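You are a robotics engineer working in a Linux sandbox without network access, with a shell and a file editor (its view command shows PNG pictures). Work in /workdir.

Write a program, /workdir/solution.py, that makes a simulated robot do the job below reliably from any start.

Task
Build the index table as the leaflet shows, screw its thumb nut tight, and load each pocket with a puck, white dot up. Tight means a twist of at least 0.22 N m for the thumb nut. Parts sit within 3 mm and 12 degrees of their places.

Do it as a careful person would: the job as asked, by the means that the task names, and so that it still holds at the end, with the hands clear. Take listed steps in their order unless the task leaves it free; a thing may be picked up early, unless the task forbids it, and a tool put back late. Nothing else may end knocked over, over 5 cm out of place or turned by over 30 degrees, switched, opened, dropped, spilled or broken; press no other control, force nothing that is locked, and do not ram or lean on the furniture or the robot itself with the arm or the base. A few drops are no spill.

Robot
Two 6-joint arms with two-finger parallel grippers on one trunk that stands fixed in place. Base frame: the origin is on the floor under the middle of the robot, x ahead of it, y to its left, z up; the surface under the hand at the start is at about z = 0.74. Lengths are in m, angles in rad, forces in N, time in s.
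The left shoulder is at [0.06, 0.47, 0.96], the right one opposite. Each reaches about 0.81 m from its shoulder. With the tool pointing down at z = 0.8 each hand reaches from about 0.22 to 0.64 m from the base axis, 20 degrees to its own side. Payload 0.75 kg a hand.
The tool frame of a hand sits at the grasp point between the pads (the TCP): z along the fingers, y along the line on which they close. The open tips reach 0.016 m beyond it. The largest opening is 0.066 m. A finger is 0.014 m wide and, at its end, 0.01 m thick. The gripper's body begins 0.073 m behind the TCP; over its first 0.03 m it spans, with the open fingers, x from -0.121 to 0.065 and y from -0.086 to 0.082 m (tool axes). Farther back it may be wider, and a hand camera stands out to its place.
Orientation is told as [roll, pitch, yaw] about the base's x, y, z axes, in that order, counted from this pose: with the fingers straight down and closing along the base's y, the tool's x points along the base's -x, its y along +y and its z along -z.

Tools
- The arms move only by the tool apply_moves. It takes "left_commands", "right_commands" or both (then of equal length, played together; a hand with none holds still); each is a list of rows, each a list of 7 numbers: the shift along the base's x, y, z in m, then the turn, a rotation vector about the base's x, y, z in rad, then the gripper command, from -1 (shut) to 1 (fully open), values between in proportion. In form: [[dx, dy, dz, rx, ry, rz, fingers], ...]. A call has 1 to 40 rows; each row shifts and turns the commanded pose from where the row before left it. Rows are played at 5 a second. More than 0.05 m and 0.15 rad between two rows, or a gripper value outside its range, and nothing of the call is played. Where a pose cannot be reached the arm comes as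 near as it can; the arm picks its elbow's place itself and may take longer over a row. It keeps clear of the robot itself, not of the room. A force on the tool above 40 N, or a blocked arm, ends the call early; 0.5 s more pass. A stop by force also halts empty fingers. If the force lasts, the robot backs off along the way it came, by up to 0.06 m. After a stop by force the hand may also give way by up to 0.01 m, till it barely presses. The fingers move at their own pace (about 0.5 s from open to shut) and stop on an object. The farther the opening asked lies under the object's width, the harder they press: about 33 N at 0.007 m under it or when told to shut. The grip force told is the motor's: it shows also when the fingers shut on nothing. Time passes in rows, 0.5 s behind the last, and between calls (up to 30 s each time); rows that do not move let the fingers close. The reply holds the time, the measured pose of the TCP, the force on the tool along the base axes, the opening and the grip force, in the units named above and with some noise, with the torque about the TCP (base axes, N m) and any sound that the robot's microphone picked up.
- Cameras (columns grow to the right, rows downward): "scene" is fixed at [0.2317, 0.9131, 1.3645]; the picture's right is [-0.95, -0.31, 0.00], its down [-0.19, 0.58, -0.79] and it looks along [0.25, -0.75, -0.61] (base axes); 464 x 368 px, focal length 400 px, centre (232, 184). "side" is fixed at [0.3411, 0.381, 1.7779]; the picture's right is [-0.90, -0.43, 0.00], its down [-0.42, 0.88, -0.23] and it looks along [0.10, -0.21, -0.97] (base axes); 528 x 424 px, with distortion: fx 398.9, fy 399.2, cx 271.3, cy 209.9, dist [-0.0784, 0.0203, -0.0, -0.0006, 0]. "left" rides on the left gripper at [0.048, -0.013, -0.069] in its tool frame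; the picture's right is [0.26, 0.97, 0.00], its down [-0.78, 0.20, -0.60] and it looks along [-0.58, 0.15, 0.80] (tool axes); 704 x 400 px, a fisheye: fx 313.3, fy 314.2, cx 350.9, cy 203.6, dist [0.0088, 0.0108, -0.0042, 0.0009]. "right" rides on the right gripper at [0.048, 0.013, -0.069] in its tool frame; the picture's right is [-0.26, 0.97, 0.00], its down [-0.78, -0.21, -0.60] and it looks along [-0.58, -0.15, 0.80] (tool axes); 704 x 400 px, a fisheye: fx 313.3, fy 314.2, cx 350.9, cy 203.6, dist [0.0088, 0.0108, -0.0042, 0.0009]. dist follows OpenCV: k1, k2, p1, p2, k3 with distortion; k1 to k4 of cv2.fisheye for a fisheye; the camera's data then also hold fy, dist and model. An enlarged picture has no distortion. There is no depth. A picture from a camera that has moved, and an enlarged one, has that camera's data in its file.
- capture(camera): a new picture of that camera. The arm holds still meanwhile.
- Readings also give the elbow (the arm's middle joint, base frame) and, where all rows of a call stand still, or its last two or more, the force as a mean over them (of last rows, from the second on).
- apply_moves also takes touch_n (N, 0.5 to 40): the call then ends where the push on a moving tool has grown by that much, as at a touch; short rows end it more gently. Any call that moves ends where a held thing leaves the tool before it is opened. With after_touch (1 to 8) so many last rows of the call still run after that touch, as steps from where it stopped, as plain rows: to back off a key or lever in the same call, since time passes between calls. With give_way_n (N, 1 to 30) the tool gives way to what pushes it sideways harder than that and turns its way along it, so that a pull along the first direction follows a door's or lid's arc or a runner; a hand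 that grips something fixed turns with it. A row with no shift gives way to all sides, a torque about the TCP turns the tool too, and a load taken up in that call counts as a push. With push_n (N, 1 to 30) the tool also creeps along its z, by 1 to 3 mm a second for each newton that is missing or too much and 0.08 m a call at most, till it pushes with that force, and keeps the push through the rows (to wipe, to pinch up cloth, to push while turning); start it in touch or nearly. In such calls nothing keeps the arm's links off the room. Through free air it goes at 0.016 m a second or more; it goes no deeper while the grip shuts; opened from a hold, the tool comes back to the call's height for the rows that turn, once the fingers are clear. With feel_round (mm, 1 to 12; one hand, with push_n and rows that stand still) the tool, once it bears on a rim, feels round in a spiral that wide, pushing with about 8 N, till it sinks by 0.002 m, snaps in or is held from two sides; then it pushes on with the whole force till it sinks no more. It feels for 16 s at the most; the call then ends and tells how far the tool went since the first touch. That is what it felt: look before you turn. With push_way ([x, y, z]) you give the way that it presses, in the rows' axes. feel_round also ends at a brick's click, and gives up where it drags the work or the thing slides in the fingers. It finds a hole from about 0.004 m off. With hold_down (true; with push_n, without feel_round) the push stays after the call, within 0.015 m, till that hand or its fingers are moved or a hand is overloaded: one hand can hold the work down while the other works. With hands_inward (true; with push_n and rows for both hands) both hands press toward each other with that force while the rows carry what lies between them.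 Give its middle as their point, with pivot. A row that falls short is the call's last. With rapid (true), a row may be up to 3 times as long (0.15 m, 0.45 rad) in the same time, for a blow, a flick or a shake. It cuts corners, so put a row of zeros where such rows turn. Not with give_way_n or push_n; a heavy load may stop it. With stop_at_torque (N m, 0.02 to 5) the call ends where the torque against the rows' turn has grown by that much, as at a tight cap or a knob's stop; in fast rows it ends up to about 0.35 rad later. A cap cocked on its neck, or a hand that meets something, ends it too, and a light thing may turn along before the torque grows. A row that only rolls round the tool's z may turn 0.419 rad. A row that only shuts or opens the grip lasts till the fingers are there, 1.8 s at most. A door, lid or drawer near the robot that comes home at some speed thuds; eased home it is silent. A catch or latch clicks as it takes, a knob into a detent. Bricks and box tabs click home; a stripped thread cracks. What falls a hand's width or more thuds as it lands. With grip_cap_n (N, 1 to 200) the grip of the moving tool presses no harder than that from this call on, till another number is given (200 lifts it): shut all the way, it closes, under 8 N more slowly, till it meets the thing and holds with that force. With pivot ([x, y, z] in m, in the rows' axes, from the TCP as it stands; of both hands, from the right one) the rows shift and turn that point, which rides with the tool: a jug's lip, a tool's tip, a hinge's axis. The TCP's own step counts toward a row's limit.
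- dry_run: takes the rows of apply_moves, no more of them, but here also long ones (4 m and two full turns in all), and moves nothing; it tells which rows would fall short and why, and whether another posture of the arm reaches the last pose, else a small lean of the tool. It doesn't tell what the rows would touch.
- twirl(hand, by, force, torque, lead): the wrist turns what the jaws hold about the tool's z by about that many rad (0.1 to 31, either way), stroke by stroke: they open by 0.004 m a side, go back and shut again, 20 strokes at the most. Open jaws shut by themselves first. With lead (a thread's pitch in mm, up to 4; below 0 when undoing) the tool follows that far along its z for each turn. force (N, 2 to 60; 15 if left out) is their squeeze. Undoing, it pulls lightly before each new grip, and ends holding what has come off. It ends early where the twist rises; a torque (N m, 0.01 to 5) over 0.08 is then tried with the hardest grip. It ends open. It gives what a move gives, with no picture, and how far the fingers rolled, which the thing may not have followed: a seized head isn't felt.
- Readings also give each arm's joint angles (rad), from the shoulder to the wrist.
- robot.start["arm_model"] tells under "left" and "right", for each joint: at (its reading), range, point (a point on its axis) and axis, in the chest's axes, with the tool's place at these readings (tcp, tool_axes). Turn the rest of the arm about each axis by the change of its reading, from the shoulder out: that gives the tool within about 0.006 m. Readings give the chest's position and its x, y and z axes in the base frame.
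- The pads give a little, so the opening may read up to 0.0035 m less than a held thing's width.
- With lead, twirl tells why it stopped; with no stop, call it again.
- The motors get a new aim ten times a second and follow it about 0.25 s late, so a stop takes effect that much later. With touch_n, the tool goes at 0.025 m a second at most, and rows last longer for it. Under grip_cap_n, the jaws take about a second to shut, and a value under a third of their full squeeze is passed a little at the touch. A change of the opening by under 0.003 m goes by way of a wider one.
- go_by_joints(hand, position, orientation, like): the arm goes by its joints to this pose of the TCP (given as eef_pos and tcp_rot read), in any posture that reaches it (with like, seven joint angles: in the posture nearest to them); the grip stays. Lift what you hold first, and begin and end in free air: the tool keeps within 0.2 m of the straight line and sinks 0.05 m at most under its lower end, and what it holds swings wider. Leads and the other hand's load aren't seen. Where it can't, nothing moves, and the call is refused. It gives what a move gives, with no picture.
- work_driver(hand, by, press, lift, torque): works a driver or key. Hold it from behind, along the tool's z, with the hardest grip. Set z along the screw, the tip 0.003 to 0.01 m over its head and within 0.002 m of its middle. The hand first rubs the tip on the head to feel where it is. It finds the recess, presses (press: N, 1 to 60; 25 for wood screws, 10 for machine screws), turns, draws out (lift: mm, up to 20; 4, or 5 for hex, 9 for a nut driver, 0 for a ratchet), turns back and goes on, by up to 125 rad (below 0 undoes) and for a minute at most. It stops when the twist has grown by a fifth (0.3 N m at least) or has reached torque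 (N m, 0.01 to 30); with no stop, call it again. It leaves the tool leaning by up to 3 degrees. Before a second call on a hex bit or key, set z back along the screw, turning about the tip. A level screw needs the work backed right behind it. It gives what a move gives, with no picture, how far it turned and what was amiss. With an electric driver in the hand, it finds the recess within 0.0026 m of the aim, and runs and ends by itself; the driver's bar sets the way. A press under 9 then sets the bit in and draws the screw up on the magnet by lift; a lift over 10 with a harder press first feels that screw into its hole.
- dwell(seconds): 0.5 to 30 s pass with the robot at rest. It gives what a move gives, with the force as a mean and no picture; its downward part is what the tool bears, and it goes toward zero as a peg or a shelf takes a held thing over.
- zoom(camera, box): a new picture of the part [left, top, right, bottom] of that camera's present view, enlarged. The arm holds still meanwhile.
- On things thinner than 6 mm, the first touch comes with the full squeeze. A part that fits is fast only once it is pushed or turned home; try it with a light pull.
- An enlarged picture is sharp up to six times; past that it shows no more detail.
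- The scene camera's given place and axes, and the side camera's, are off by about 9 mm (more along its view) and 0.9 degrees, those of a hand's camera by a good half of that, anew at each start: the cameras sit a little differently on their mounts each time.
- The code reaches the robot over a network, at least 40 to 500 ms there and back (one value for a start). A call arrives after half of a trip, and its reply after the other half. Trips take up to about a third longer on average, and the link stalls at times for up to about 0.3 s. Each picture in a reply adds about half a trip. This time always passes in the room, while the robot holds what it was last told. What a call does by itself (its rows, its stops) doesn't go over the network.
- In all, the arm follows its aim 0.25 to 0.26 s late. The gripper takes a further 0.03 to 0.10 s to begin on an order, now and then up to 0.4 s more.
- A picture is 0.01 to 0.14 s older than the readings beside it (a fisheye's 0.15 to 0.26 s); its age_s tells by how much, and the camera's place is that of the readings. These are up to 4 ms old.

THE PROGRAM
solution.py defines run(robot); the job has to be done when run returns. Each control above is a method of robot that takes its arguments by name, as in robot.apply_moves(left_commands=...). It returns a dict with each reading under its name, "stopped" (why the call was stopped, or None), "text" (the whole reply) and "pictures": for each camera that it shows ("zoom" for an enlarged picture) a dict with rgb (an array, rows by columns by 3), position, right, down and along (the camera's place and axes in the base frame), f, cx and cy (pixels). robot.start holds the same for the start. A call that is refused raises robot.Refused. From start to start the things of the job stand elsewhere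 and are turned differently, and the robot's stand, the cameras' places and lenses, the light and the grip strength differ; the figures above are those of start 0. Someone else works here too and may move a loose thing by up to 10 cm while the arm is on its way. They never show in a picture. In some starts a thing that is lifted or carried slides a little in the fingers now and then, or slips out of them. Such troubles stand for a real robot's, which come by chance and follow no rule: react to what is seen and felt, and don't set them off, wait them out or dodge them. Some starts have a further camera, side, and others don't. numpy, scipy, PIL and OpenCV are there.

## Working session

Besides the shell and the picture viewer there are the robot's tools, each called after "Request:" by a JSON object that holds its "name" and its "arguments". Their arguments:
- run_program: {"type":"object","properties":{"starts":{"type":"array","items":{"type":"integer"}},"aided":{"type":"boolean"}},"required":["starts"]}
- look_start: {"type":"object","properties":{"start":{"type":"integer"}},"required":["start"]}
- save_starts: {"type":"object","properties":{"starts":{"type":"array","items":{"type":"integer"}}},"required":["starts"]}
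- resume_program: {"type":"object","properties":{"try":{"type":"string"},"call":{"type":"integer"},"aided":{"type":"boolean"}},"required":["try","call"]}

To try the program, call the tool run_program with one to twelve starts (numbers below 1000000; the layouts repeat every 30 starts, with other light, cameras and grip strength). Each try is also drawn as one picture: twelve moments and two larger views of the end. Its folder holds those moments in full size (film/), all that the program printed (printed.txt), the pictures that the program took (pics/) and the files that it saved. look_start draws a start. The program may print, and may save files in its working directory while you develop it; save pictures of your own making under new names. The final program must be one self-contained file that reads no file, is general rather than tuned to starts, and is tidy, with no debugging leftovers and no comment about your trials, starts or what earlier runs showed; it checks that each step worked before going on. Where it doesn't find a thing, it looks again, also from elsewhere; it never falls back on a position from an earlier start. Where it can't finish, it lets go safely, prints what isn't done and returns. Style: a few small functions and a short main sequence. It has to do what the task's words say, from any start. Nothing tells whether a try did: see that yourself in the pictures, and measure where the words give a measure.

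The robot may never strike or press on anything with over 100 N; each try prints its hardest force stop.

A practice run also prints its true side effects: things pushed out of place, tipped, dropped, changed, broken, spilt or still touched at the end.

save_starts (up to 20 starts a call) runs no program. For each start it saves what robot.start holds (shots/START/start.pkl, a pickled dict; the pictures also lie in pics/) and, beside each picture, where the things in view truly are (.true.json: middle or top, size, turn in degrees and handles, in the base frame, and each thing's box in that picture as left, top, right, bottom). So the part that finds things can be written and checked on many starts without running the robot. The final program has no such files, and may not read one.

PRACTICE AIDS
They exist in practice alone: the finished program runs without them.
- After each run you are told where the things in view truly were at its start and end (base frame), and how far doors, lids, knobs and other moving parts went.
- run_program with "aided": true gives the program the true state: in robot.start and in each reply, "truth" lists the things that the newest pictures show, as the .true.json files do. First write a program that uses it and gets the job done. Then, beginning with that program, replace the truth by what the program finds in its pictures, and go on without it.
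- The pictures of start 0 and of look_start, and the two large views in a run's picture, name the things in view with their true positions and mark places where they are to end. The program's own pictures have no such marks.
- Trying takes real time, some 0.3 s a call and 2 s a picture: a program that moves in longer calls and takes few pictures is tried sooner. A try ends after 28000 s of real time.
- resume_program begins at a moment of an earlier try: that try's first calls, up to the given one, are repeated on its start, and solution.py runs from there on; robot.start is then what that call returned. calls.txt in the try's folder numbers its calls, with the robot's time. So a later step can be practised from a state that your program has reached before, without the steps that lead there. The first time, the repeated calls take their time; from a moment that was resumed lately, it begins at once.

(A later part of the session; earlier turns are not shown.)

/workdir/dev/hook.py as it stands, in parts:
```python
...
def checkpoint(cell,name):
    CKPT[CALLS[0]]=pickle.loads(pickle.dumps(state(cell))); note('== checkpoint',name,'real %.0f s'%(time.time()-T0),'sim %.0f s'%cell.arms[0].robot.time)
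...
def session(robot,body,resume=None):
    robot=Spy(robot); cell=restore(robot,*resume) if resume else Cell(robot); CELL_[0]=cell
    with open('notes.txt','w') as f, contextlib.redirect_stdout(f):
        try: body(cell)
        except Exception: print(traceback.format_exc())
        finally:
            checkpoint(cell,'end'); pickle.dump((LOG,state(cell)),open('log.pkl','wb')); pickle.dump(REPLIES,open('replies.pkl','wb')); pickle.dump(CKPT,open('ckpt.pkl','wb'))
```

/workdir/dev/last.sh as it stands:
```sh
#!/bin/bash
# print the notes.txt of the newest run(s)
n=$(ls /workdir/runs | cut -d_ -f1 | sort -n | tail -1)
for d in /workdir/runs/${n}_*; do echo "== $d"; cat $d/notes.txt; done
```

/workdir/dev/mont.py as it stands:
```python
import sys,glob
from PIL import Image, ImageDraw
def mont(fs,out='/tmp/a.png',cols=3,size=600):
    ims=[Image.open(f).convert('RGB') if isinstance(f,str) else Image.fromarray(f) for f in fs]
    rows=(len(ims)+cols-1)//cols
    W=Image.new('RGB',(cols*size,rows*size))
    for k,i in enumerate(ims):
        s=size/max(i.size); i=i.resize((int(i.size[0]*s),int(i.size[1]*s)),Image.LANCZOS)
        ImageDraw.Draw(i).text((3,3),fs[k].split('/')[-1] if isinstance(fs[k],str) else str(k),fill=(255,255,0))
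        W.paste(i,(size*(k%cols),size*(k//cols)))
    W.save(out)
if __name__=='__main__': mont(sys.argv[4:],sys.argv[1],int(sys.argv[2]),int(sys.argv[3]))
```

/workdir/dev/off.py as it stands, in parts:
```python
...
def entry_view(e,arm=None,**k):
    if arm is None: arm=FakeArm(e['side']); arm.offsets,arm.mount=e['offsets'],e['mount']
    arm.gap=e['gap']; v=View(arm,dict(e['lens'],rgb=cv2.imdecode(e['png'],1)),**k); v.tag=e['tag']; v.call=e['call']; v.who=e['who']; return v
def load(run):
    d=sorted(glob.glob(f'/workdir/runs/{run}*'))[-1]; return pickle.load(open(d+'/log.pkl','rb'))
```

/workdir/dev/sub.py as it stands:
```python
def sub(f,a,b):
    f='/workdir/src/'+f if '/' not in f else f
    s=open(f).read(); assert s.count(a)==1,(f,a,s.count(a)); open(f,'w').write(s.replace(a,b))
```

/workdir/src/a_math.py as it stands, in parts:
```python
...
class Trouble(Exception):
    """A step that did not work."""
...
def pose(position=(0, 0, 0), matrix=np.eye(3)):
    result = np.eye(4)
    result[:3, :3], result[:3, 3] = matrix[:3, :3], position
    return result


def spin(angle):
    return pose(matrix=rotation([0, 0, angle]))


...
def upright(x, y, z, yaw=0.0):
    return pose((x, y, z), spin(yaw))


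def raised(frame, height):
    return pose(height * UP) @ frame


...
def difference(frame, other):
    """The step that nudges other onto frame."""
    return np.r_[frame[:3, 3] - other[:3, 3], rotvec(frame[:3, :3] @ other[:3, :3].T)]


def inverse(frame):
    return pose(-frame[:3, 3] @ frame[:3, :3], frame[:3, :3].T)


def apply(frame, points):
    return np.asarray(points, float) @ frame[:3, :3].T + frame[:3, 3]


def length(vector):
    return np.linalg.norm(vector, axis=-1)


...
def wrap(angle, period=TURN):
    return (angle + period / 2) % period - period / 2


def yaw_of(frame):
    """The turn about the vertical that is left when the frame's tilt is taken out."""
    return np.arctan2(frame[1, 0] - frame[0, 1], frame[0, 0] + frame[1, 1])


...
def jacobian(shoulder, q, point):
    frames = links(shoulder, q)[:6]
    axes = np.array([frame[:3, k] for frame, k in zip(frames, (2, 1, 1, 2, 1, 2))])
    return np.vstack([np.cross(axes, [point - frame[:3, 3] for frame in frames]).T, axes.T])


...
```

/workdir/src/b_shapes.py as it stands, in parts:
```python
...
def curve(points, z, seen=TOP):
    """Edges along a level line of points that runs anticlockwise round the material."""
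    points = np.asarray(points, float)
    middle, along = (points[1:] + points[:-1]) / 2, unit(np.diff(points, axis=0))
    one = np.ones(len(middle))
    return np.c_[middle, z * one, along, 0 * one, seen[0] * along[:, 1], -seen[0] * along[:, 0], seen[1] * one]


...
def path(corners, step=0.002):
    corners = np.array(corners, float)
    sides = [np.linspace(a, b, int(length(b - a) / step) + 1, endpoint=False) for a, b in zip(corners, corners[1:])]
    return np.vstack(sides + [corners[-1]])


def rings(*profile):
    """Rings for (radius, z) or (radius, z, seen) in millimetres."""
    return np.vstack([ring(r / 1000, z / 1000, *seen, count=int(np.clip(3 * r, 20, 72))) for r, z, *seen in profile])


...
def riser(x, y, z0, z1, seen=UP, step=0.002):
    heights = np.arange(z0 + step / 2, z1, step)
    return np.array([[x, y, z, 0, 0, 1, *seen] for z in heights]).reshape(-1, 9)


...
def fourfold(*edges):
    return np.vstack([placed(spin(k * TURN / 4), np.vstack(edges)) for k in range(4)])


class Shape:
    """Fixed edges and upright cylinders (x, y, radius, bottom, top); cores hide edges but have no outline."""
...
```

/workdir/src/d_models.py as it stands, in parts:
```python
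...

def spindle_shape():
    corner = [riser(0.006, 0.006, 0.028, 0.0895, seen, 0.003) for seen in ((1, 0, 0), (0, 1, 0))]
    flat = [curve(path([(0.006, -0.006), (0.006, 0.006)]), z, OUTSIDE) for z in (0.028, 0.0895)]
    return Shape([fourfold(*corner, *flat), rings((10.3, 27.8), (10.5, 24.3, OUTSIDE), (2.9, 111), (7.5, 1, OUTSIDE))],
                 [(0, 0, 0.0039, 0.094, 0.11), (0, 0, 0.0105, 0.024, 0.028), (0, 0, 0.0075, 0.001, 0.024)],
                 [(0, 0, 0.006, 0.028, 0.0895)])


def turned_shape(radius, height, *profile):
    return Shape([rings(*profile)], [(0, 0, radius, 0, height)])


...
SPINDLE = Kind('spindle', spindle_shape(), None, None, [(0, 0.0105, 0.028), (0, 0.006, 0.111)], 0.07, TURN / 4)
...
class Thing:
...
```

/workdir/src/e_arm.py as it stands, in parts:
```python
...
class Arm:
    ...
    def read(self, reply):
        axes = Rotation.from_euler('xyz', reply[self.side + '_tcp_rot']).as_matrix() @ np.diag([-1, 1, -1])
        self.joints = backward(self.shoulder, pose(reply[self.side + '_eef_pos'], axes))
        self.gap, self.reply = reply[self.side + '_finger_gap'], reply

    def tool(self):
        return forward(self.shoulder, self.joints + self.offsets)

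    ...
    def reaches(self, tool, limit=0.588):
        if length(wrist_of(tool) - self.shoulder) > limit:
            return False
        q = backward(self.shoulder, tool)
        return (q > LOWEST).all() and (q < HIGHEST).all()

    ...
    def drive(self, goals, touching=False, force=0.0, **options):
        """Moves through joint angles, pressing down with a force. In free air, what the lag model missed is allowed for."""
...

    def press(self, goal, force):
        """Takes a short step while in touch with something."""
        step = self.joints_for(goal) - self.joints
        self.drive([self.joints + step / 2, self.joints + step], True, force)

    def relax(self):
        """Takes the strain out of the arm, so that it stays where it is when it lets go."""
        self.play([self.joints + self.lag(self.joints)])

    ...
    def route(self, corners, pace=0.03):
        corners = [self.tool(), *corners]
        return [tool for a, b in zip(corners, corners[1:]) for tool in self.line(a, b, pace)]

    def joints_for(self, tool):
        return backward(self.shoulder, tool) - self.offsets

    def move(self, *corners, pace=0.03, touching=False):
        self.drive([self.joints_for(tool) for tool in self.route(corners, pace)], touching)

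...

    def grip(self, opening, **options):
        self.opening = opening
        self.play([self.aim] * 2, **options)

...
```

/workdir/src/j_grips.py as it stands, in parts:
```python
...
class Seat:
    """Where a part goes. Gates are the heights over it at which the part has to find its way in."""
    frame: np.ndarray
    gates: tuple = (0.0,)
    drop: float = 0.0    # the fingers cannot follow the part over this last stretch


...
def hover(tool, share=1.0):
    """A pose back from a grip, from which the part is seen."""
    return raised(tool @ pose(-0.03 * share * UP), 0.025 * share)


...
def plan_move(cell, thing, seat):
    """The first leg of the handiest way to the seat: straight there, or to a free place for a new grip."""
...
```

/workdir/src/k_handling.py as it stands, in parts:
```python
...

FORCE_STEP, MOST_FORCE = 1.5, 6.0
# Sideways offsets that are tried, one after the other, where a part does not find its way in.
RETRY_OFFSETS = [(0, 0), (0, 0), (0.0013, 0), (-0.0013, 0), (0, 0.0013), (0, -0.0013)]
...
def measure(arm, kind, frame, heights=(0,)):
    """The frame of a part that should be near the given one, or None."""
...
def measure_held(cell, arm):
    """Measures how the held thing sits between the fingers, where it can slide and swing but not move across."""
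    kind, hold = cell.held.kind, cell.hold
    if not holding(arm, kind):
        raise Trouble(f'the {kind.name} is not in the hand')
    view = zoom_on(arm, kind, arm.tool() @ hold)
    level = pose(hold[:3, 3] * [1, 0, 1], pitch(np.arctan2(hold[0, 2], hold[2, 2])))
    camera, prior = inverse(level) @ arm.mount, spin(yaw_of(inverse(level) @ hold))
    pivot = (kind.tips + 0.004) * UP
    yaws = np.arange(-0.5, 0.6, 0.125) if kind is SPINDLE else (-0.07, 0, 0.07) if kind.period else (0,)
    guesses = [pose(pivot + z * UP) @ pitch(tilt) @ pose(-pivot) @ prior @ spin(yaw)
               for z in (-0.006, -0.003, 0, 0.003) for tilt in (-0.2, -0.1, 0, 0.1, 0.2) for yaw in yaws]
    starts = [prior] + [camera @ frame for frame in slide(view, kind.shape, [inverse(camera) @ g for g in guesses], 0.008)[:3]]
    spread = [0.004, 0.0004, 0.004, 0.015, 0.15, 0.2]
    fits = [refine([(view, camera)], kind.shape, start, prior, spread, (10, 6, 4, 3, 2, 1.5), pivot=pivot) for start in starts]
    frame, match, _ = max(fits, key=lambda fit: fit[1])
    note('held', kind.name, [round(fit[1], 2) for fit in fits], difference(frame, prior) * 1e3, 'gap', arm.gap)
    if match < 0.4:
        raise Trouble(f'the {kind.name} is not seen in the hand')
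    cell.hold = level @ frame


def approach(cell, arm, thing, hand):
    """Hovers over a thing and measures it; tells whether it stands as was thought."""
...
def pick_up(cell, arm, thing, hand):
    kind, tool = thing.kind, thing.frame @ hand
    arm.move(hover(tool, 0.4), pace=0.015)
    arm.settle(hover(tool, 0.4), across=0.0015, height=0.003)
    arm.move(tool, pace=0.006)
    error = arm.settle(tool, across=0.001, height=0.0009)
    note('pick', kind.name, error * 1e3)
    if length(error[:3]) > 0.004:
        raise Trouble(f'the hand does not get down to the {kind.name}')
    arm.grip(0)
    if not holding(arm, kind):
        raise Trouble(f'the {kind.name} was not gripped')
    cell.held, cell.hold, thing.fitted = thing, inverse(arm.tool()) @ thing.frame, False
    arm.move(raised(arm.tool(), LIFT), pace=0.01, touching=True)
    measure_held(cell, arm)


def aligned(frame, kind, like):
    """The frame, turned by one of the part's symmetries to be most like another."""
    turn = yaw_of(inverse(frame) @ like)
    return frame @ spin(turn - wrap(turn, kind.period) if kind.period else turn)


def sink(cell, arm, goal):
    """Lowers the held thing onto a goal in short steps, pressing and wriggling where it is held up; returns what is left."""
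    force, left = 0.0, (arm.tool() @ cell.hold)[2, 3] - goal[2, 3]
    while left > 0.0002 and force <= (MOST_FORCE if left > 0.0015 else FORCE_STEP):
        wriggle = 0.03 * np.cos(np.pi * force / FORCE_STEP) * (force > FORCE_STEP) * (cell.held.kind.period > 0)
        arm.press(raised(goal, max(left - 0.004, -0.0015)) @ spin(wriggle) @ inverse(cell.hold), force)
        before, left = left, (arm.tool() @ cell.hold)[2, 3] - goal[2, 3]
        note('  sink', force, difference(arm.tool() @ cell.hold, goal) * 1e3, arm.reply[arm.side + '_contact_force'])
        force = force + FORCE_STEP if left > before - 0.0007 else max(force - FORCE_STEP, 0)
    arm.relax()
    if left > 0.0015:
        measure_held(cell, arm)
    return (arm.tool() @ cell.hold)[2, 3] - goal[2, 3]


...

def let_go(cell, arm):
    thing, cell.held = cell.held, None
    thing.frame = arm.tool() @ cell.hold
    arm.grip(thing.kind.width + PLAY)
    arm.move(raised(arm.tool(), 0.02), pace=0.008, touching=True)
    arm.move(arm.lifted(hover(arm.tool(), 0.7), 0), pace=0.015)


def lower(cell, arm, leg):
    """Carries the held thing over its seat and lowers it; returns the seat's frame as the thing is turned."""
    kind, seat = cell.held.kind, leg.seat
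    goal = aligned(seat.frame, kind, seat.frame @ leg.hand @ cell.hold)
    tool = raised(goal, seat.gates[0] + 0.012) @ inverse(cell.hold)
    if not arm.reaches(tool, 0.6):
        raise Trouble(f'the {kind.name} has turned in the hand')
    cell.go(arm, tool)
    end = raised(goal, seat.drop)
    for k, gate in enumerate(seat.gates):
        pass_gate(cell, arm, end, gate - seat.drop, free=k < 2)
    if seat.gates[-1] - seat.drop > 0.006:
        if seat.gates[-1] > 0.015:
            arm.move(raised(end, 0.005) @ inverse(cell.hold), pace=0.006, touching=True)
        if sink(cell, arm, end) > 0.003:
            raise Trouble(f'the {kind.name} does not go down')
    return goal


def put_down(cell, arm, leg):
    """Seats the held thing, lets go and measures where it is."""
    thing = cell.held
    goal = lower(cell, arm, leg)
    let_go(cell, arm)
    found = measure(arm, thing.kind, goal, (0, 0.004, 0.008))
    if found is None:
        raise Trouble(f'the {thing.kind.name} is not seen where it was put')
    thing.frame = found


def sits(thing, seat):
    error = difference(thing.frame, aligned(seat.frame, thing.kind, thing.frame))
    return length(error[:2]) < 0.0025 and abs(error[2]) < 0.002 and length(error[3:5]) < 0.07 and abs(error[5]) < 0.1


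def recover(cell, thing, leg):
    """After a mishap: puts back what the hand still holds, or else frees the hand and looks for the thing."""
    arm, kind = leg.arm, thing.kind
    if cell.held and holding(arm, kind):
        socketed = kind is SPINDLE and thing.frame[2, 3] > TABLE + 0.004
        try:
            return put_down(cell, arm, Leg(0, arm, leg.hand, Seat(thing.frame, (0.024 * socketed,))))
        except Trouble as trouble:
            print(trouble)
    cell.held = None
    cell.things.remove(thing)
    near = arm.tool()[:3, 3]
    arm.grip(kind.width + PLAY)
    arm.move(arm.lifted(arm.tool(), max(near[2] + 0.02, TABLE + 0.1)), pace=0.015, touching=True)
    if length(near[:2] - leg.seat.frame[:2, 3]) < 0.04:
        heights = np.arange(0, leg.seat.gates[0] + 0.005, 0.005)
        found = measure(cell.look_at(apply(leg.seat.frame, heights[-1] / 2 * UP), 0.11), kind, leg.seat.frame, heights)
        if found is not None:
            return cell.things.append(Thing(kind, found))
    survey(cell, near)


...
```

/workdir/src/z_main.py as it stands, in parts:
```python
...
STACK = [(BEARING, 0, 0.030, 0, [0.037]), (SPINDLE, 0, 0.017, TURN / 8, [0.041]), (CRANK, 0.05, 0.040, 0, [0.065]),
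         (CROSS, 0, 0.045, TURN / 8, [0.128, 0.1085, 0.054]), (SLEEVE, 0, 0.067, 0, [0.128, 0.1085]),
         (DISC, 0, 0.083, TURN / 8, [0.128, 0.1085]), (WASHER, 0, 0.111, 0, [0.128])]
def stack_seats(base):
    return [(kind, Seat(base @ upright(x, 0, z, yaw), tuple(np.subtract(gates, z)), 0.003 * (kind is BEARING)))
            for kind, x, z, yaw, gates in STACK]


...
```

```bash
cd /workdir; cat > /tmp/a.py <<'E'
exec(open('/workdir/dev/sub.py').read())
import re
s=open('src/d_models.py').read()
a=s.index('def spindle_shape'); b=s.index('def turned_shape')
s=s[:a]+'''def spindle_shape():
    corner = [riser(0.006, 0.006, 0.028, 0.0915, seen, 0.003) for seen in ((1, 0, 0), (0, 1, 0))]
    flat = [curve(path([(half, -half), (half, half)], 0.0015), z, seen)
            for half, z, seen in ((0.006, 0.028, OUTSIDE), (0.006, 0.0915, (1, 0.6)), (0.0045, 0.094, OUTSIDE))]
    turned = rings((7.5, 1, OUTSIDE), (10.5, 24.3, OUTSIDE), (10.4, 28), (4, 109.5, (1, 1.3)), (3, 111))
    return Shape([fourfold(*corner, *flat), turned],
                 [(0, 0, 0.0039, 0.094, 0.1095), (0, 0, 0.0105, 0.024, 0.028), (0, 0, 0.0075, 0.001, 0.024)],
                 [(0, 0, 0.006, 0.028, 0.0915)])


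'''+s[b:]
open('src/d_models.py','w').write(s)

s=open('src/e_arm.py').read()
a=s.index('    def press('); b=s.index('    def relax(')
s=s[:a]+'''    def dip(self, depth, roll=0.0):
        """Lowers the tool by the shoulder alone, and rolls it."""
        step = np.array([0, depth / length(self.tool()[:2, 3] - self.shoulder[:2]), 0, 0, 0, roll])
        self.drive([self.joints + share * step for share in (0.3, 0.6, 0.85, 1)], touching=True)

'''+s[b:]
a=s.index('    def move('); b=s.index('    def grip(')
s=s[:a]+'''    def move(self, *corners, pace=0.03, touching=False, force=0.0, **options):
        self.drive([self.joints_for(tool) for tool in self.route(corners, pace)], touching, force, **options)

    def error_at(self, goal, spot):
        """How far a spot of the tool is from its place at the goal, and how the joints move it."""
        return (difference(goal @ pose(spot), self.tool() @ pose(spot)),
                jacobian(self.shoulder, self.joints + self.offsets, apply(self.tool(), spot)))

    def correction(self, goal, spot, slack, movers, upward):
        """Joint steps toward the goal. Big joints that are within their slack stay, and the movers make up for them."""
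        error, slopes = self.error_at(goal, spot)
        step, weights = self.joints_for(goal) - self.joints, np.array([1, 1, upward, 0.03, 0.03, 0.05])
        step[:3] *= abs(step[:3]) > slack
        step[movers] += np.linalg.lstsq(slopes[:, movers] * weights[:, None], (error - slopes @ step) * weights, rcond=None)[0]
        return step

    def settle(self, goal, across, height, spot=(0, 0, 0.012)):
        """Corrects the pose until a spot of the tool is in its place; returns what is left."""
        for ease in np.linspace(1, 1.7, 10):
            error, _ = self.error_at(goal, spot)
            if length(error[:2]) < across * ease and abs(error[2]) < height * ease and length(error[3:]) < 0.014 * ease:
                break
            slack = np.array([0.003, 0.001, 0.005] if abs(error[2]) > height * ease else [0.004, 0.006, 0.008]) * ease
            step = self.correction(goal, spot, slack, [3, 4, 5], 0.05)
            self.drive([self.joints + step / 2, self.joints + step])
        return error

    def line_up(self, goal, spot, height, across):
        """Sets the arm at a height over the goal, so that a dip takes a spot of the tool there."""
        for ease in np.linspace(1, 1.7, 10):
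            error, slopes = self.error_at(goal, spot)
            left, spare = error - slopes[:, 1] * error[2] / slopes[2, 1], -error[2] - height
            if length(left[:2]) < across * ease and length(left[3:]) < 0.014 * ease and -0.002 < spare < 0.004:
                break
            step = self.correction(goal, spot, np.array([0.004, 0, 0.008]) * ease, [1, 3, 4, 5], 1)
            step[1] += height / slopes[2, 1]
            step[1] *= not -0.003 < step[1] < 0.006
            self.drive([self.joints + step / 2, self.joints + step])
        note('  lined up', left * 1e3, round(spare * 1e3, 1))

'''+s[b:]
open('src/e_arm.py','w').write(s)

s=open('src/k_handling.py').read()
a=s.index('def sink('); b=s.index('def let_go(')
s=s[:a]+'''def height_over(cell, arm, frame):
    return (arm.tool() @ cell.hold)[2, 3] - frame[2, 3]


def pass_gate(cell, arm, gate, depth, across):
    """Takes the held thing that deep through a gate, pressing harder and wriggling where it is held up."""
    kind = cell.held.kind
    for offset in RETRY_OFFSETS:
        goal = pose((*offset, 0)) @ gate
        arm.move(raised(goal, 0.005) @ inverse(cell.hold), pace=0.006, touching=height_over(cell, arm, gate) < 0.003)
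        measure_held(cell, arm)
        arm.line_up(goal @ inverse(cell.hold), cell.hold[:3, 3], 0.005, across)
        for overshoot, roll in zip((0.006, 0.01, 0.015, 0.02), np.diff(WRIGGLE, prepend=0)):
            arm.dip(height_over(cell, arm, gate) + overshoot, roll * (kind.period > 0))
            note('  dip', overshoot, difference(arm.tool() @ cell.hold, gate) * 1e3, arm.reply[arm.side + '_contact_force'])
            if height_over(cell, arm, gate) < -depth:
                return
    raise Trouble(f'the {kind.name} does not go in')


def sink(cell, arm, goal):
    """Lowers the held thing until it bears on its seat, pressing harder and wriggling where it is held up."""
    kind = cell.held.kind
    for force, turn in zip((1.5, 3, 4.5, 6), WRIGGLE):
        arm.move(goal @ spin(turn * (kind.period > 0)) @ inverse(cell.hold), pace=0.006, touching=True, force=force)
        note('  sink', force, difference(arm.tool() @ cell.hold, goal) * 1e3, arm.reply[arm.side + '_contact_force'])
        if height_over(cell, arm, goal) < 0.0012:
            return arm.relax()
    arm.relax()
    measure_held(cell, arm)
    if height_over(cell, arm, goal) > 0.003:
        raise Trouble(f'the {kind.name} does not go down')


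'''+s[b:]
a=s.index('    end = raised(goal, seat.drop)'); b=s.index('def put_down(')
s=s[:a]+'''    for gate in seat.gates:
        pass_gate(cell, arm, raised(goal, gate), min(0.0035, gate - seat.drop - 0.0015), 0.0005 if gate == seat.gates[-1] else 0.001)
    if not seat.gates:
        measure_held(cell, arm)
    sink(cell, arm, raised(goal, seat.drop))
    return goal


'''+s[b:]
s=s.replace("FORCE_STEP, MOST_FORCE = 1.5, 6.0\n","WRIGGLE = (0, 0, 0.04, -0.04)\n").replace('seat.gates[0]','seat.entry').replace("(0.024 * socketed,)","(0.02,) * socketed")
s=s.replace("arm.settle(hover(tool, 0.4), across=0.0015, height=0.003)","arm.settle(hover(tool, 0.4), 0.0015, 0.003)").replace("arm.settle(tool, across=0.001, height=0.0009)","arm.settle(tool, 0.001, 0.0009)")
open('src/k_handling.py','w').write(s)
sub('k_handling.py','''    camera, prior = inverse(level) @ arm.mount, spin(yaw_of(inverse(level) @ hold))
    pivot = (kind.tips + 0.004) * UP
    yaws = np.arange(-0.5, 0.6, 0.125) if kind is SPINDLE else (-0.07, 0, 0.07) if kind.period else (0,)
''','''    camera, yaw, pivot = inverse(level) @ arm.mount, yaw_of(inverse(level) @ hold), (kind.tips + 0.004) * UP
    prior = spin(yaw - wrap(yaw, kind.period) if kind is SPINDLE and arm.gap < kind.width else yaw)
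    yaws = (-0.07, 0, 0.07) if kind.period and kind is not SPINDLE else (0,)
''')
sub('k_handling.py','0.015, 0.15, 0.2]\n    fits','0.015, 0.15, 0.2 if len(yaws) > 1 else 0.002]\n    fits')
sub('k_handling.py','abs(error[2]) < 0.002 and length(error[3:5]) < 0.07 and abs(error[5]) < 0.1','abs(error[2]) < 0.0028 and length(error[3:5]) < 0.07 and abs(error[5]) < 0.15')
sub('j_grips.py','''    gates: tuple = (0.0,)
    drop: float = 0.0    # the fingers cannot follow the part over this last stretch
''','''    gates: tuple = ()
    drop: float = 0.0    # the fingers cannot follow the part over this last stretch

    @property
    def entry(self):
        return max(self.gates, default=0.0)
''')
sub('j_grips.py','seat.gates[0]','seat.entry')
sub('z_main.py','[0.128, 0.1085, 0.054]','[0.128, 0.1085]')
E
python3 /tmp/a.py
cat > /tmp/b.py <<'E'
exec(open('/workdir/dev/off.py').read())
LOG,S=load('016'); ims=[]
for i in (5,6,7,8,17,18,22,23,28,29,38,39):
    e=LOG[i]; v=entry_view(e)
    class C: pass
    c=C(); c.held=Thing(SPINDLE,None); c.hold=e['hold']; a=v.arm; a.opening=0; a.tool=v.tool
    zoom_on=lambda *k: v
    note=lambda *k: print(i,np.round(k[2],2),k[3].round(1),end=' ')
    measure_held(c,a); print(c.hold[:3,3]*1e3)
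E
python3 /tmp/b.py
```

```text
5 [0.69 0.68 0.69 0.69] [-1.6  0.7 -1.6  6.2  3.5 -0.1] [40.2101  0.6582 78.5083]
6 [0.76 0.76 0.76 0.76] [-0.7  0.6 -0.4  1.4 12.8 -0. ] [41.0133  0.5861 78.4373]
7 [0.75 0.75 0.75 0.75] [-0.3  0.8  0.1  6.3  1.9 -0. ] [41.1462  0.8456 78.1206]
8 [0.74 0.74 0.74 0.74] [-0.   0.8 -0.1  4.7  2.9  0. ] [41.1834  0.7749 78.2432]
17 [0.64 0.64 0.65 0.65] [ -0.7   0.2  -2.4  -0.9 -10.1   0.1] [ 3.6937  0.2211 88.4351]
18 [0.68 0.68 0.68 0.61] [-1.2  0.2 -3.7 -1.  39.3  0.1] [ 4.351   0.177  88.5772]
22 [0.67 0.67 0.67 0.52] [-0.5  0.  -2.5 -2.4 -4.2  0.2] [ 5.0132  0.0267 88.3167]
23 [0.68 0.67 0.67 0.53] [ 0.1  0.1 -1.6 -2.1 10.5  0.1] [ 5.3219  0.094  88.523 ]
28 [0.68 0.68 0.68 0.61] [  0.2   0.2  -2.1  -1.  -15.9   0.1] [ 2.8119  0.162  86.9221]
29 [0.72 0.72 0.72 0.63] [  3.2   0.2  -1.3  -1.3 -16.9   0. ] [ 3.9022  0.189  87.586 ]
38 [0.65 0.66 0.58 0.66] [-0.3 -0.  -2.6 -3.4 -8.4  0.1] [ 2.5974 -0.0327 87.54  ]
39 [0.66 0.66 0.66 0.53] [-1.4 -0.1 -3.4 -4.5 38.8  0.1] [ 3.2054 -0.091  87.86  ]
```

```bash
cd /workdir; cat > solution.py <<'E'
exec(open('/workdir/dev/hook.py').read())
def recover(*a): raise RuntimeError('trouble')
_mt=move_thing; N=[0]
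def move_thing(*a):
    N[0]+=1
    if N[0]>2: raise RuntimeError('too many')
    _mt(*a)
def body(cell):
    for kind,seat in stack_seats(cell.base)[1:]:
        N[0]=0; fit(cell,kind,seat); checkpoint(cell,kind.name)
def run(robot): session(robot,body,('016',118))
E
```

```text
(no output)
```

Request:
{"name": "resume_program", "arguments": {"try": "016_start6", "call": 118}}

```text
start 6: the program ran to its end; ended at 649 s after 184 calls; force stops 0; side effects: none; picture: runs/017_start6/film.png
truly, at the start (base frame, m): ball bearing middle [0.598, 0.287, 0.745], turned 69.0 degrees; spindle middle [0.492, -0.002, 0.803], turned -94.0 degrees; geneva cross middle [0.379, 0.16, 0.751], turned -101.0 degrees; drive crank middle [0.394, -0.01, 0.753], turned -52.0 degrees; spacer sleeve middle [0.263, 0.179, 0.748], turned -127.0 degrees; index disc middle [0.444, 0.625, 0.754], turned 174.0 degrees; clamp washer middle [0.278, 0.01, 0.744], turned -109.0 degrees; work puck middle [0.339, 0.493, 0.749], turned 22.0 degrees; work puck middle [0.465, 0.416, 0.749], turned 6.0 degrees; work puck middle [0.344, 0.316, 0.749], turned 118.0 degrees; work puck middle [0.275, 0.375, 0.749], turned -58.0 degrees; thumb nut middle [0.3, 0.242, 0.75], turned -38.0 degrees; peg board middle [0.497, 0.066, 0.754], turned -94.0 degrees
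truly, at the end (base frame, m): ball bearing middle [0.455, 0.315, 0.775], turned 180.0 degrees; spindle middle [0.455, 0.315, 0.812], turned -135.0 degrees; geneva cross middle [0.454, 0.315, 0.796], turned -45.0 degrees; drive crank middle [0.455, 0.256, 0.793], turned -91.0 degrees; spacer sleeve middle [0.455, 0.315, 0.815], turned -97.0 degrees; index disc middle [0.455, 0.315, 0.837], turned 135.0 degrees; clamp washer middle [0.455, 0.316, 0.855], turned -66.0 degrees; work puck middle [0.339, 0.493, 0.749], turned 22.0 degrees; work puck middle [0.465, 0.416, 0.749], turned 6.0 degrees; work puck middle [0.344, 0.316, 0.749], turned 118.0 degrees; work puck middle [0.275, 0.375, 0.749], turned -58.0 degrees; thumb nut middle [0.3, 0.242, 0.75], turned -38.0 degrees; peg board middle [0.497, 0.066, 0.754], turned -95.0 degrees; leaflet middle [0.764, 0.184, 0.873], turned -82.0 degrees
```

```bash
cd /workdir; dev/last.sh | head -120
```

```text
== /workdir/runs/017_start6
[118] plan spindle left cost 2.06 2.06 lean 0.5 [0.4581 0.3114 0.7570]
[122] measure spindle 0.73 [-2.1 0.3 -1.4 9.3 -9.1 19.5]
[125] pick spindle [-0.2 -0.5 -0.7 -1.0 -1.1 -5.6]
[129] held spindle [0.73 0.73 0.73 0.72] [-0.6 0.9 -1.3 7.1 2.9 -0.2] gap 0.0115
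[133] held spindle [0.73 0.73 0.73 0.65] [-0.6 0.8 -0.3 5.3 8.3 -0.1] gap 0.0115
[141]   lined up [-0.3 0.5 0.0 5.6 -1.3 0.3] 0.2
[142]   dip 0.006 [-0.1 0.2 -2.4 -5.1 3.9 2.7] [0.70 0.10 2.00]
[143]   dip 0.01 [-0.0 0.7 -4.0 -6.3 5.2 7.7] [-0.60 0.30 0.80]
[144]   sink 1.5 [-0.2 1.1 -0.2 0.1 -0.2 2.7] [1.00 0.10 -0.70]
[150] measure spindle 0.73 [0.2 0.1 0.7 -2.6 -6.6 7.8]
[150] == checkpoint spindle real 129 s sim 344 s
[150] plan drive crank left cost 0.52 0.52 lean 0.0 [0.4574 0.2614 0.7800]
[154] measure drive crank 0.79 [-1.3 1.1 -4.2 14.2 -0.0 -1.2]
[159] pick drive crank [-0.3 0.6 -0.9 5.5 -3.9 0.2]
[163] held drive crank [0.71 0.70 0.71 0.71] [-0.2 0.6 0.7 15.7 -48.8 41.0] gap 0.0199
[167] held drive crank [0.80 0.80 0.80 0.80] [-0.9 0.6 -1.0 11.4 56.6 -21.6] gap 0.0199
[169]   lined up [-0.2 0.4 0.0 3.0 2.8 0.7] -0.5
[170]   dip 0.006 [-0.1 0.6 -3.0 1.2 0.3 -1.8] [-1.40 1.00 0.80]
[171]   dip 0.01 [-1.1 0.7 -8.0 3.9 7.0 -0.9] [-0.30 -0.20 0.50]
[172]   sink 1.5 [-0.2 0.8 -1.1 3.7 5.1 -1.7] [2.40 -2.10 2.20]
[177] measure drive crank 0.82 [0.1 0.2 -0.9 8.3 -6.0 -14.3]
[177] == checkpoint drive crank real 195 s sim 398 s
[177] plan geneva cross left cost 0.36 0.36 lean 0.0 [0.4581 0.3114 0.7850]
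[180] measure geneva cross 0.91 [-2.2 -1.5 -0.7 13.9 4.7 5.3]
[188] pick geneva cross [-0.2 -0.3 -1.2 -3.2 2.3 1.4]
[191] held geneva cross [0.84 0.84 0.84 0.84] [-1.2 0.4 0.2 0.9 12.1 3.3] gap 0.0243
[195] held geneva cross [0.85 0.85 0.85 0.85] [-0.0 0.4 0.0 -2.1 1.4 -0.2] gap 0.0243
[195]   lined up [0.8 0.1 0.0 0.9 -10.1 0.8] 0.6
[196]   dip 0.006 [-3.1 1.6 -6.6 5.4 26.5 1.4] [-0.40 0.30 -2.50]
[199] held geneva cross [0.86 0.86 0.86 0.86] [-0.0 0.3 0.0 -2.8 0.5 0.7] gap 0.0243
[205]   lined up [0.0 0.5 0.0 6.6 1.7 0.4] -1.3
[206]   dip 0.006 [-2.3 0.6 -5.1 0.6 13.7 0.7] [-0.20 -0.10 -1.50]
[207]   sink 1.5 [-1.1 0.5 -0.7 0.9 9.0 -1.2] [4.70 -1.00 3.10]
[213] measure geneva cross 0.74 [-0.3 -0.5 -1.0 0.5 6.2 0.9]
[213] == checkpoint geneva cross real 291 s sim 469 s
[213] plan spacer sleeve left cost 0.01 0.01 lean 0.0 [0.4581 0.3114 0.8070]
[216] measure spacer sleeve 0.72 [-1.2 1.2 0.4 10.6 -2.9 0.4]
[219] pick spacer sleeve [-0.5 0.8 0.1 2.8 2.7 -0.3]
[223] held spacer sleeve [0.73 0.73 0.73 0.73] [-0.5 0.5 -0.9 5.7 2.7 -0.0] gap 0.0264
[227] held spacer sleeve [0.78 0.78 0.79 0.79] [-0.1 0.5 0.1 5.8 2.8 0.0] gap 0.0264
[228]   lined up [-0.6 -0.8 0.0 -3.4 4.9 1.1] -0.9
[229]   dip 0.006 [-0.8 1.6 -5.4 8.3 8.8 -1.1] [-1.80 0.50 0.90]
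[232] held spacer sleeve [0.76 0.76 0.76 0.76] [-0.0 0.5 0.0 6.1 1.2 0.0] gap 0.0264
[234]   lined up [-0.3 -0.1 0.0 0.0 2.4 -1.8] -1.5
[235]   dip 0.006 [-1.3 0.9 -4.0 3.2 5.8 4.8] [2.30 0.00 -0.60]
[236]   sink 1.5 [-0.3 0.8 -0.2 2.5 4.9 6.9] [3.50 -1.50 5.90]
[242] measure spacer sleeve 0.59 [0.1 -0.2 0.9 4.7 -0.7 0.1]
[242] == checkpoint spacer sleeve real 371 s sim 527 s
[242] plan index disc left cost 0.02 0.02 lean 0.0 [0.4581 0.3114 0.8230]
[246] measure index disc 0.95 [-0.4 0.6 -1.5 -2.9 3.4 0.6]
[251] pick index disc [0.1 0.0 -1.0 4.5 -3.6 0.1]
[255] held index disc [0.91 0.91 0.91 0.91] [-0.7 0.2 -0.3 -1.5 3.5 -0.7] gap 0.0345
[259] held index disc [0.93 0.93 0.93 0.93] [0.0 0.2 -0.0 -0.7 -0.3 1.0] gap 0.0345
[259]   lined up [-0.4 0.6 -0.0 -2.5 -8.3 -0.5] -2.0
[260]   dip 0.006 [-0.4 0.4 -7.4 7.8 21.5 1.2] [0.30 -0.10 -2.70]
[263] held index disc [0.92 0.92 0.91 0.91] [0.0 0.2 0.0 -0.9 -0.7 -0.0] gap 0.0345
[265]   lined up [0.5 -0.2 0.0 -0.1 -1.1 0.1] 1.0
[266]   dip 0.006 [-1.5 0.7 -2.8 2.9 9.7 -0.0] [0.60 -0.30 -3.10]
[267]   dip 0.01 [-2.9 1.2 -7.7 8.8 20.3 -0.0] [4.60 -0.90 -2.40]
[268]   sink 1.5 [-0.9 0.3 0.3 2.0 3.6 -1.4] [6.00 -2.10 1.80]
[274] measure index disc 0.96 [-0.1 -0.6 0.9 3.1 3.9 -2.3]
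[274] == checkpoint index disc real 463 s sim 589 s
[274] plan clamp washer left cost 0.01 0.01 lean 0.0 [0.4581 0.3114 0.8510]
[277] measure clamp washer 0.67 [-1.8 0.7 -3.4 14.6 -7.9 -1.5]
[281] pick clamp washer [-0.7 0.3 0.7 -2.2 -0.7 1.2]
[284] held clamp washer [0.82 0.82 0.82 0.82] [0.4 0.5 -0.5 5.6 7.4 0.0] gap 0.0323
[288] held clamp washer [0.79 0.79 0.79 0.79] [0.1 0.5 0.0 4.4 -12.9 -0.0] gap 0.0323
[294]   lined up [-0.2 -0.2 0.0 6.7 0.9 -5.2] -0.2
[295]   dip 0.006 [-0.7 0.4 -5.4 -2.0 7.7 7.2] [3.50 -1.80 -0.40]
[296]   sink 1.5 [-0.4 1.2 0.4 5.4 -1.4 0.3] [-1.10 1.00 3.00]
[302] measure clamp washer 0.67 [-0.1 0.5 0.9 -8.1 1.7 0.4]
[302] == checkpoint clamp washer real 544 s sim 648 s
[302] == checkpoint end real 544 s sim 648 s
```

```bash
cd /workdir; cat > /tmp/a.py <<'E'
exec(open('/workdir/dev/sub.py').read())
sub('e_arm.py','''    def dip(self, depth, roll=0.0):''','''    def dip(self, depth, roll, touching):''')
sub('e_arm.py','''(0.3, 0.6, 0.85, 1)], touching=True)''','''(0.3, 0.6, 0.85, 1)], touching)''')
sub('k_handling.py','roll * (kind.period > 0))','roll * (kind.period > 0), overshoot > 0.006)')
E
python3 /tmp/a.py
cat > solution.py <<'E'
exec(open('/workdir/dev/hook.py').read())
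def tq(arm):
    r=arm.reply; t=np.array(r[arm.side+'_wrist_torque']); return 'tq',t.round(2).tolist(),'F',r[arm.side+'_contact_force'],'grip',r[arm.side+'_grip_force'],arm.gap
def body(cell):
    seat=Seat(cell.base@upright(0,0,.119),(.009,)); nut=cell.all(NUT)[0]
    leg=plan_move(cell,nut,seat); arm=leg.arm
    approach(cell,arm,nut,leg.hand); pick_up(cell,arm,nut,leg.hand)
    goal=aligned(leg.seat.frame,NUT,leg.seat.frame@leg.hand@cell.hold)
    cell.go(arm,raised(goal,.021)@inverse(cell.hold)); gate=raised(goal,.009)
    arm.move(raised(gate,.005)@inverse(cell.hold),pace=.006); measure_held(cell,arm)
    arm.line_up(gate@inverse(cell.hold),cell.hold[:3,3],.005,.0005)
    for o in (.006,.01,.013):
        arm.dip(height_over(cell,arm,gate)+o,0,o>.006); note('dip',difference(arm.tool()@cell.hold,gate)*1e3,*tq(arm))
    arm.relax(); measure_held(cell,arm)
    checkpoint(cell,'on tip')
    note('q',arm.joints.round(2).tolist())
    for k in range(1,9):
        g=raised(goal,height_over(cell,arm,goal))@spin(-.35*k)
        if not arm.reaches(g@inverse(cell.hold)): break
        arm.move(g@inverse(cell.hold),touching=True,force=2.0)
        note('turn',k,difference(arm.tool()@cell.hold,gate@spin(-.35*k))*1e3,*tq(arm))
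    arm.relax(); measure_held(cell,arm); checkpoint(cell,'turned')
    let_go(cell,arm); measure(arm,NUT,goal,(0,.004,.008))
def run(robot): session(robot,body,('017',302))
E
```

```text
(no output)
```

Request:
{"name": "resume_program", "arguments": {"try": "017_start6", "call": 302}}

```text
start 6: the program ran to its end; ended at 734 s after 39 calls; force stops 0; side effects: none; picture: runs/018_start6/film.png
truly, at the start (base frame, m): ball bearing middle [0.598, 0.287, 0.745], turned 69.0 degrees; spindle middle [0.492, -0.002, 0.803], turned -94.0 degrees; geneva cross middle [0.379, 0.16, 0.751], turned -101.0 degrees; drive crank middle [0.394, -0.01, 0.753], turned -52.0 degrees; spacer sleeve middle [0.263, 0.179, 0.748], turned -127.0 degrees; index disc middle [0.444, 0.625, 0.754], turned 174.0 degrees; clamp washer middle [0.278, 0.01, 0.744], turned -109.0 degrees; work puck middle [0.339, 0.493, 0.749], turned 22.0 degrees; work puck middle [0.465, 0.416, 0.749], turned 6.0 degrees; work puck middle [0.344, 0.316, 0.749], turned 118.0 degrees; work puck middle [0.275, 0.375, 0.749], turned -58.0 degrees; thumb nut middle [0.3, 0.242, 0.75], turned -38.0 degrees; peg board middle [0.497, 0.066, 0.754], turned -94.0 degrees
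truly, at the end (base frame, m): ball bearing middle [0.455, 0.315, 0.775], turned 179.0 degrees; spindle middle [0.455, 0.315, 0.812], turned -138.0 degrees; geneva cross middle [0.455, 0.315, 0.796], turned -48.0 degrees; drive crank middle [0.455, 0.256, 0.793], turned -87.0 degrees; spacer sleeve middle [0.456, 0.315, 0.815], turned -99.0 degrees; index disc middle [0.455, 0.315, 0.837], turned 132.0 degrees; clamp washer middle [0.456, 0.315, 0.855], turned -70.0 degrees; work puck middle [0.339, 0.493, 0.749], turned 22.0 degrees; work puck middle [0.465, 0.416, 0.749], turned 6.0 degrees; work puck middle [0.344, 0.316, 0.749], turned 118.0 degrees; work puck middle [0.275, 0.375, 0.749], turned -58.0 degrees; thumb nut middle [0.455, 0.315, 0.876], turned -22.0 degrees; peg board middle [0.497, 0.066, 0.754], turned -95.0 degrees; leaflet middle [0.764, 0.184, 0.873], turned -82.0 degrees
```

```bash
cd /workdir; dev/last.sh | head -120
```

```text
== /workdir/runs/018_start6
[302] plan thumb nut left cost 0.27 0.27 lean 0.0 [0.4581 0.3114 0.8590]
[305] measure thumb nut 0.79 [-2.1 -3.6 2.5 -10.8 -9.7 -0.5]
[308] pick thumb nut [-0.7 0.4 -0.9 -0.4 5.4 -1.9]
[311] held thumb nut [0.77 0.77 0.77 0.77] [0.2 0.3 1.0 5.1 16.2 0.0] gap 0.0346
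[316] held thumb nut [0.76 0.76 0.42 0.76] [-0.1 0.4 -0.0 12.7 6.0 -0.0] gap 0.0346
[320]   lined up [-0.3 0.5 0.0 6.2 4.6 1.1] -0.7
[321] dip [0.3 -0.5 -1.5 -6.4 -2.3 -1.1] tq [-0.03 -0.06 0.01] F [-2.10 1.30 3.00] grip 28.9 0.0346
[322] dip [0.5 -0.4 -1.5 -6.4 -2.3 -1.1] tq [-0.10 -0.11 -0.02] F [-5.30 1.70 5.20] grip 28.6 0.0346
[323] dip [0.8 -0.3 -1.5 -4.5 -1.5 -1.0] tq [-0.02 -0.04 -0.02] F [-6.90 2.80 8.60] grip 28.8 0.0346
[326] held thumb nut [0.73 0.69 0.73 0.39] [0.2 0.4 -0.4 10.6 12.4 -0.0] gap 0.0346
[326] == checkpoint on tip real 378 s sim 704 s
[326] q [-0.36 0.34 1.70 -0.02 1.09 -0.80]
[327] turn 1 [-0.6 -1.2 -1.9 -0.7 -1.3 -0.4] tq [-0.04 -0.03 -0.01] F [0.30 -0.10 1.80] grip 28.6 0.0346
[328] turn 2 [-1.2 -1.2 -2.1 3.6 1.2 -4.3] tq [-0.21 0.20 -0.01] F [0.90 -0.60 2.00] grip 29.0 0.0346
[329] turn 3 [-0.9 -1.1 -2.2 9.5 3.2 -0.1] tq [-0.03 0.13 0.05] F [3.60 -2.00 4.10] grip 28.8 0.0346
[330] turn 4 [-1.4 -1.0 -2.3 9.4 -3.1 -1.2] tq [-0.08 0.03 0.02] F [-0.50 -1.70 1.80] grip 29.0 0.0346
[331] turn 5 [-1.5 -0.6 -2.1 15.7 -2.3 2.0] tq [-0.09 0.02 0.03] F [-1.30 0.80 2.50] grip 28.5 0.0342
[332] turn 6 [-1.5 -0.5 -2.5 19.5 -8.8 0.0] tq [0.01 0.04 0.10] F [-3.30 0.40 2.10] grip 28.4 0.0342
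[333] turn 7 [-0.5 0.3 -2.8 14.4 -11.9 -0.9] tq [0.09 0.05 0.09] F [-0.40 0.00 3.90] grip 28.4 0.0342
[334] turn 8 [0.1 0.1 -2.8 15.6 -16.0 0.1] tq [0.06 0.07 0.11] F [3.00 -1.10 3.20] grip 28.6 0.0342
[337] held thumb nut [0.69 0.75 0.73 0.75] [-0.0 0.1 0.8 -7.5 -43.6 -0.0] gap 0.0342
[337] == checkpoint turned real 450 s sim 727 s
[341] measure thumb nut 0.71 [0.7 -0.9 6.6 -14.1 -12.0 0.3]
[341] == checkpoint end real 460 s sim 734 s
```

```bash
cd /workdir; cat > /tmp/b.py <<'E'
exec(open('/workdir/dev/off.py').read())
LOG,S=load('018'); ims=[entry_view(e).rgb for e in LOG]
mont(ims[1:],'/tmp/a.png',3,600)
R=pickle.load(open('/workdir/runs/018_start6/replies.pkl','rb'))
E
python3 /tmp/b.py; ls runs/018_start6 runs/018_start6/film; cat runs/018_start6/printed.txt; tail -5 runs/018_start6/calls.txt
```

```text
runs/018_start6:
calls.txt
ckpt.pkl
film
film.png
log.pkl
notes.txt
pics
printed.txt
replies.pkl
solution.py

runs/018_start6/film:
00_283s.png
01_316s.png
02_334s.png
03_377s.png
04_419s.png
05_443s.png
06_493s.png
07_519s.png
08_577s.png
09_643s.png
10_683s.png
11_734s.png
337 727.5 s zoom
338 729.6 s apply_moves
339 731.6 s apply_moves
340 733.7 s apply_moves
341 734.1 s zoom
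```

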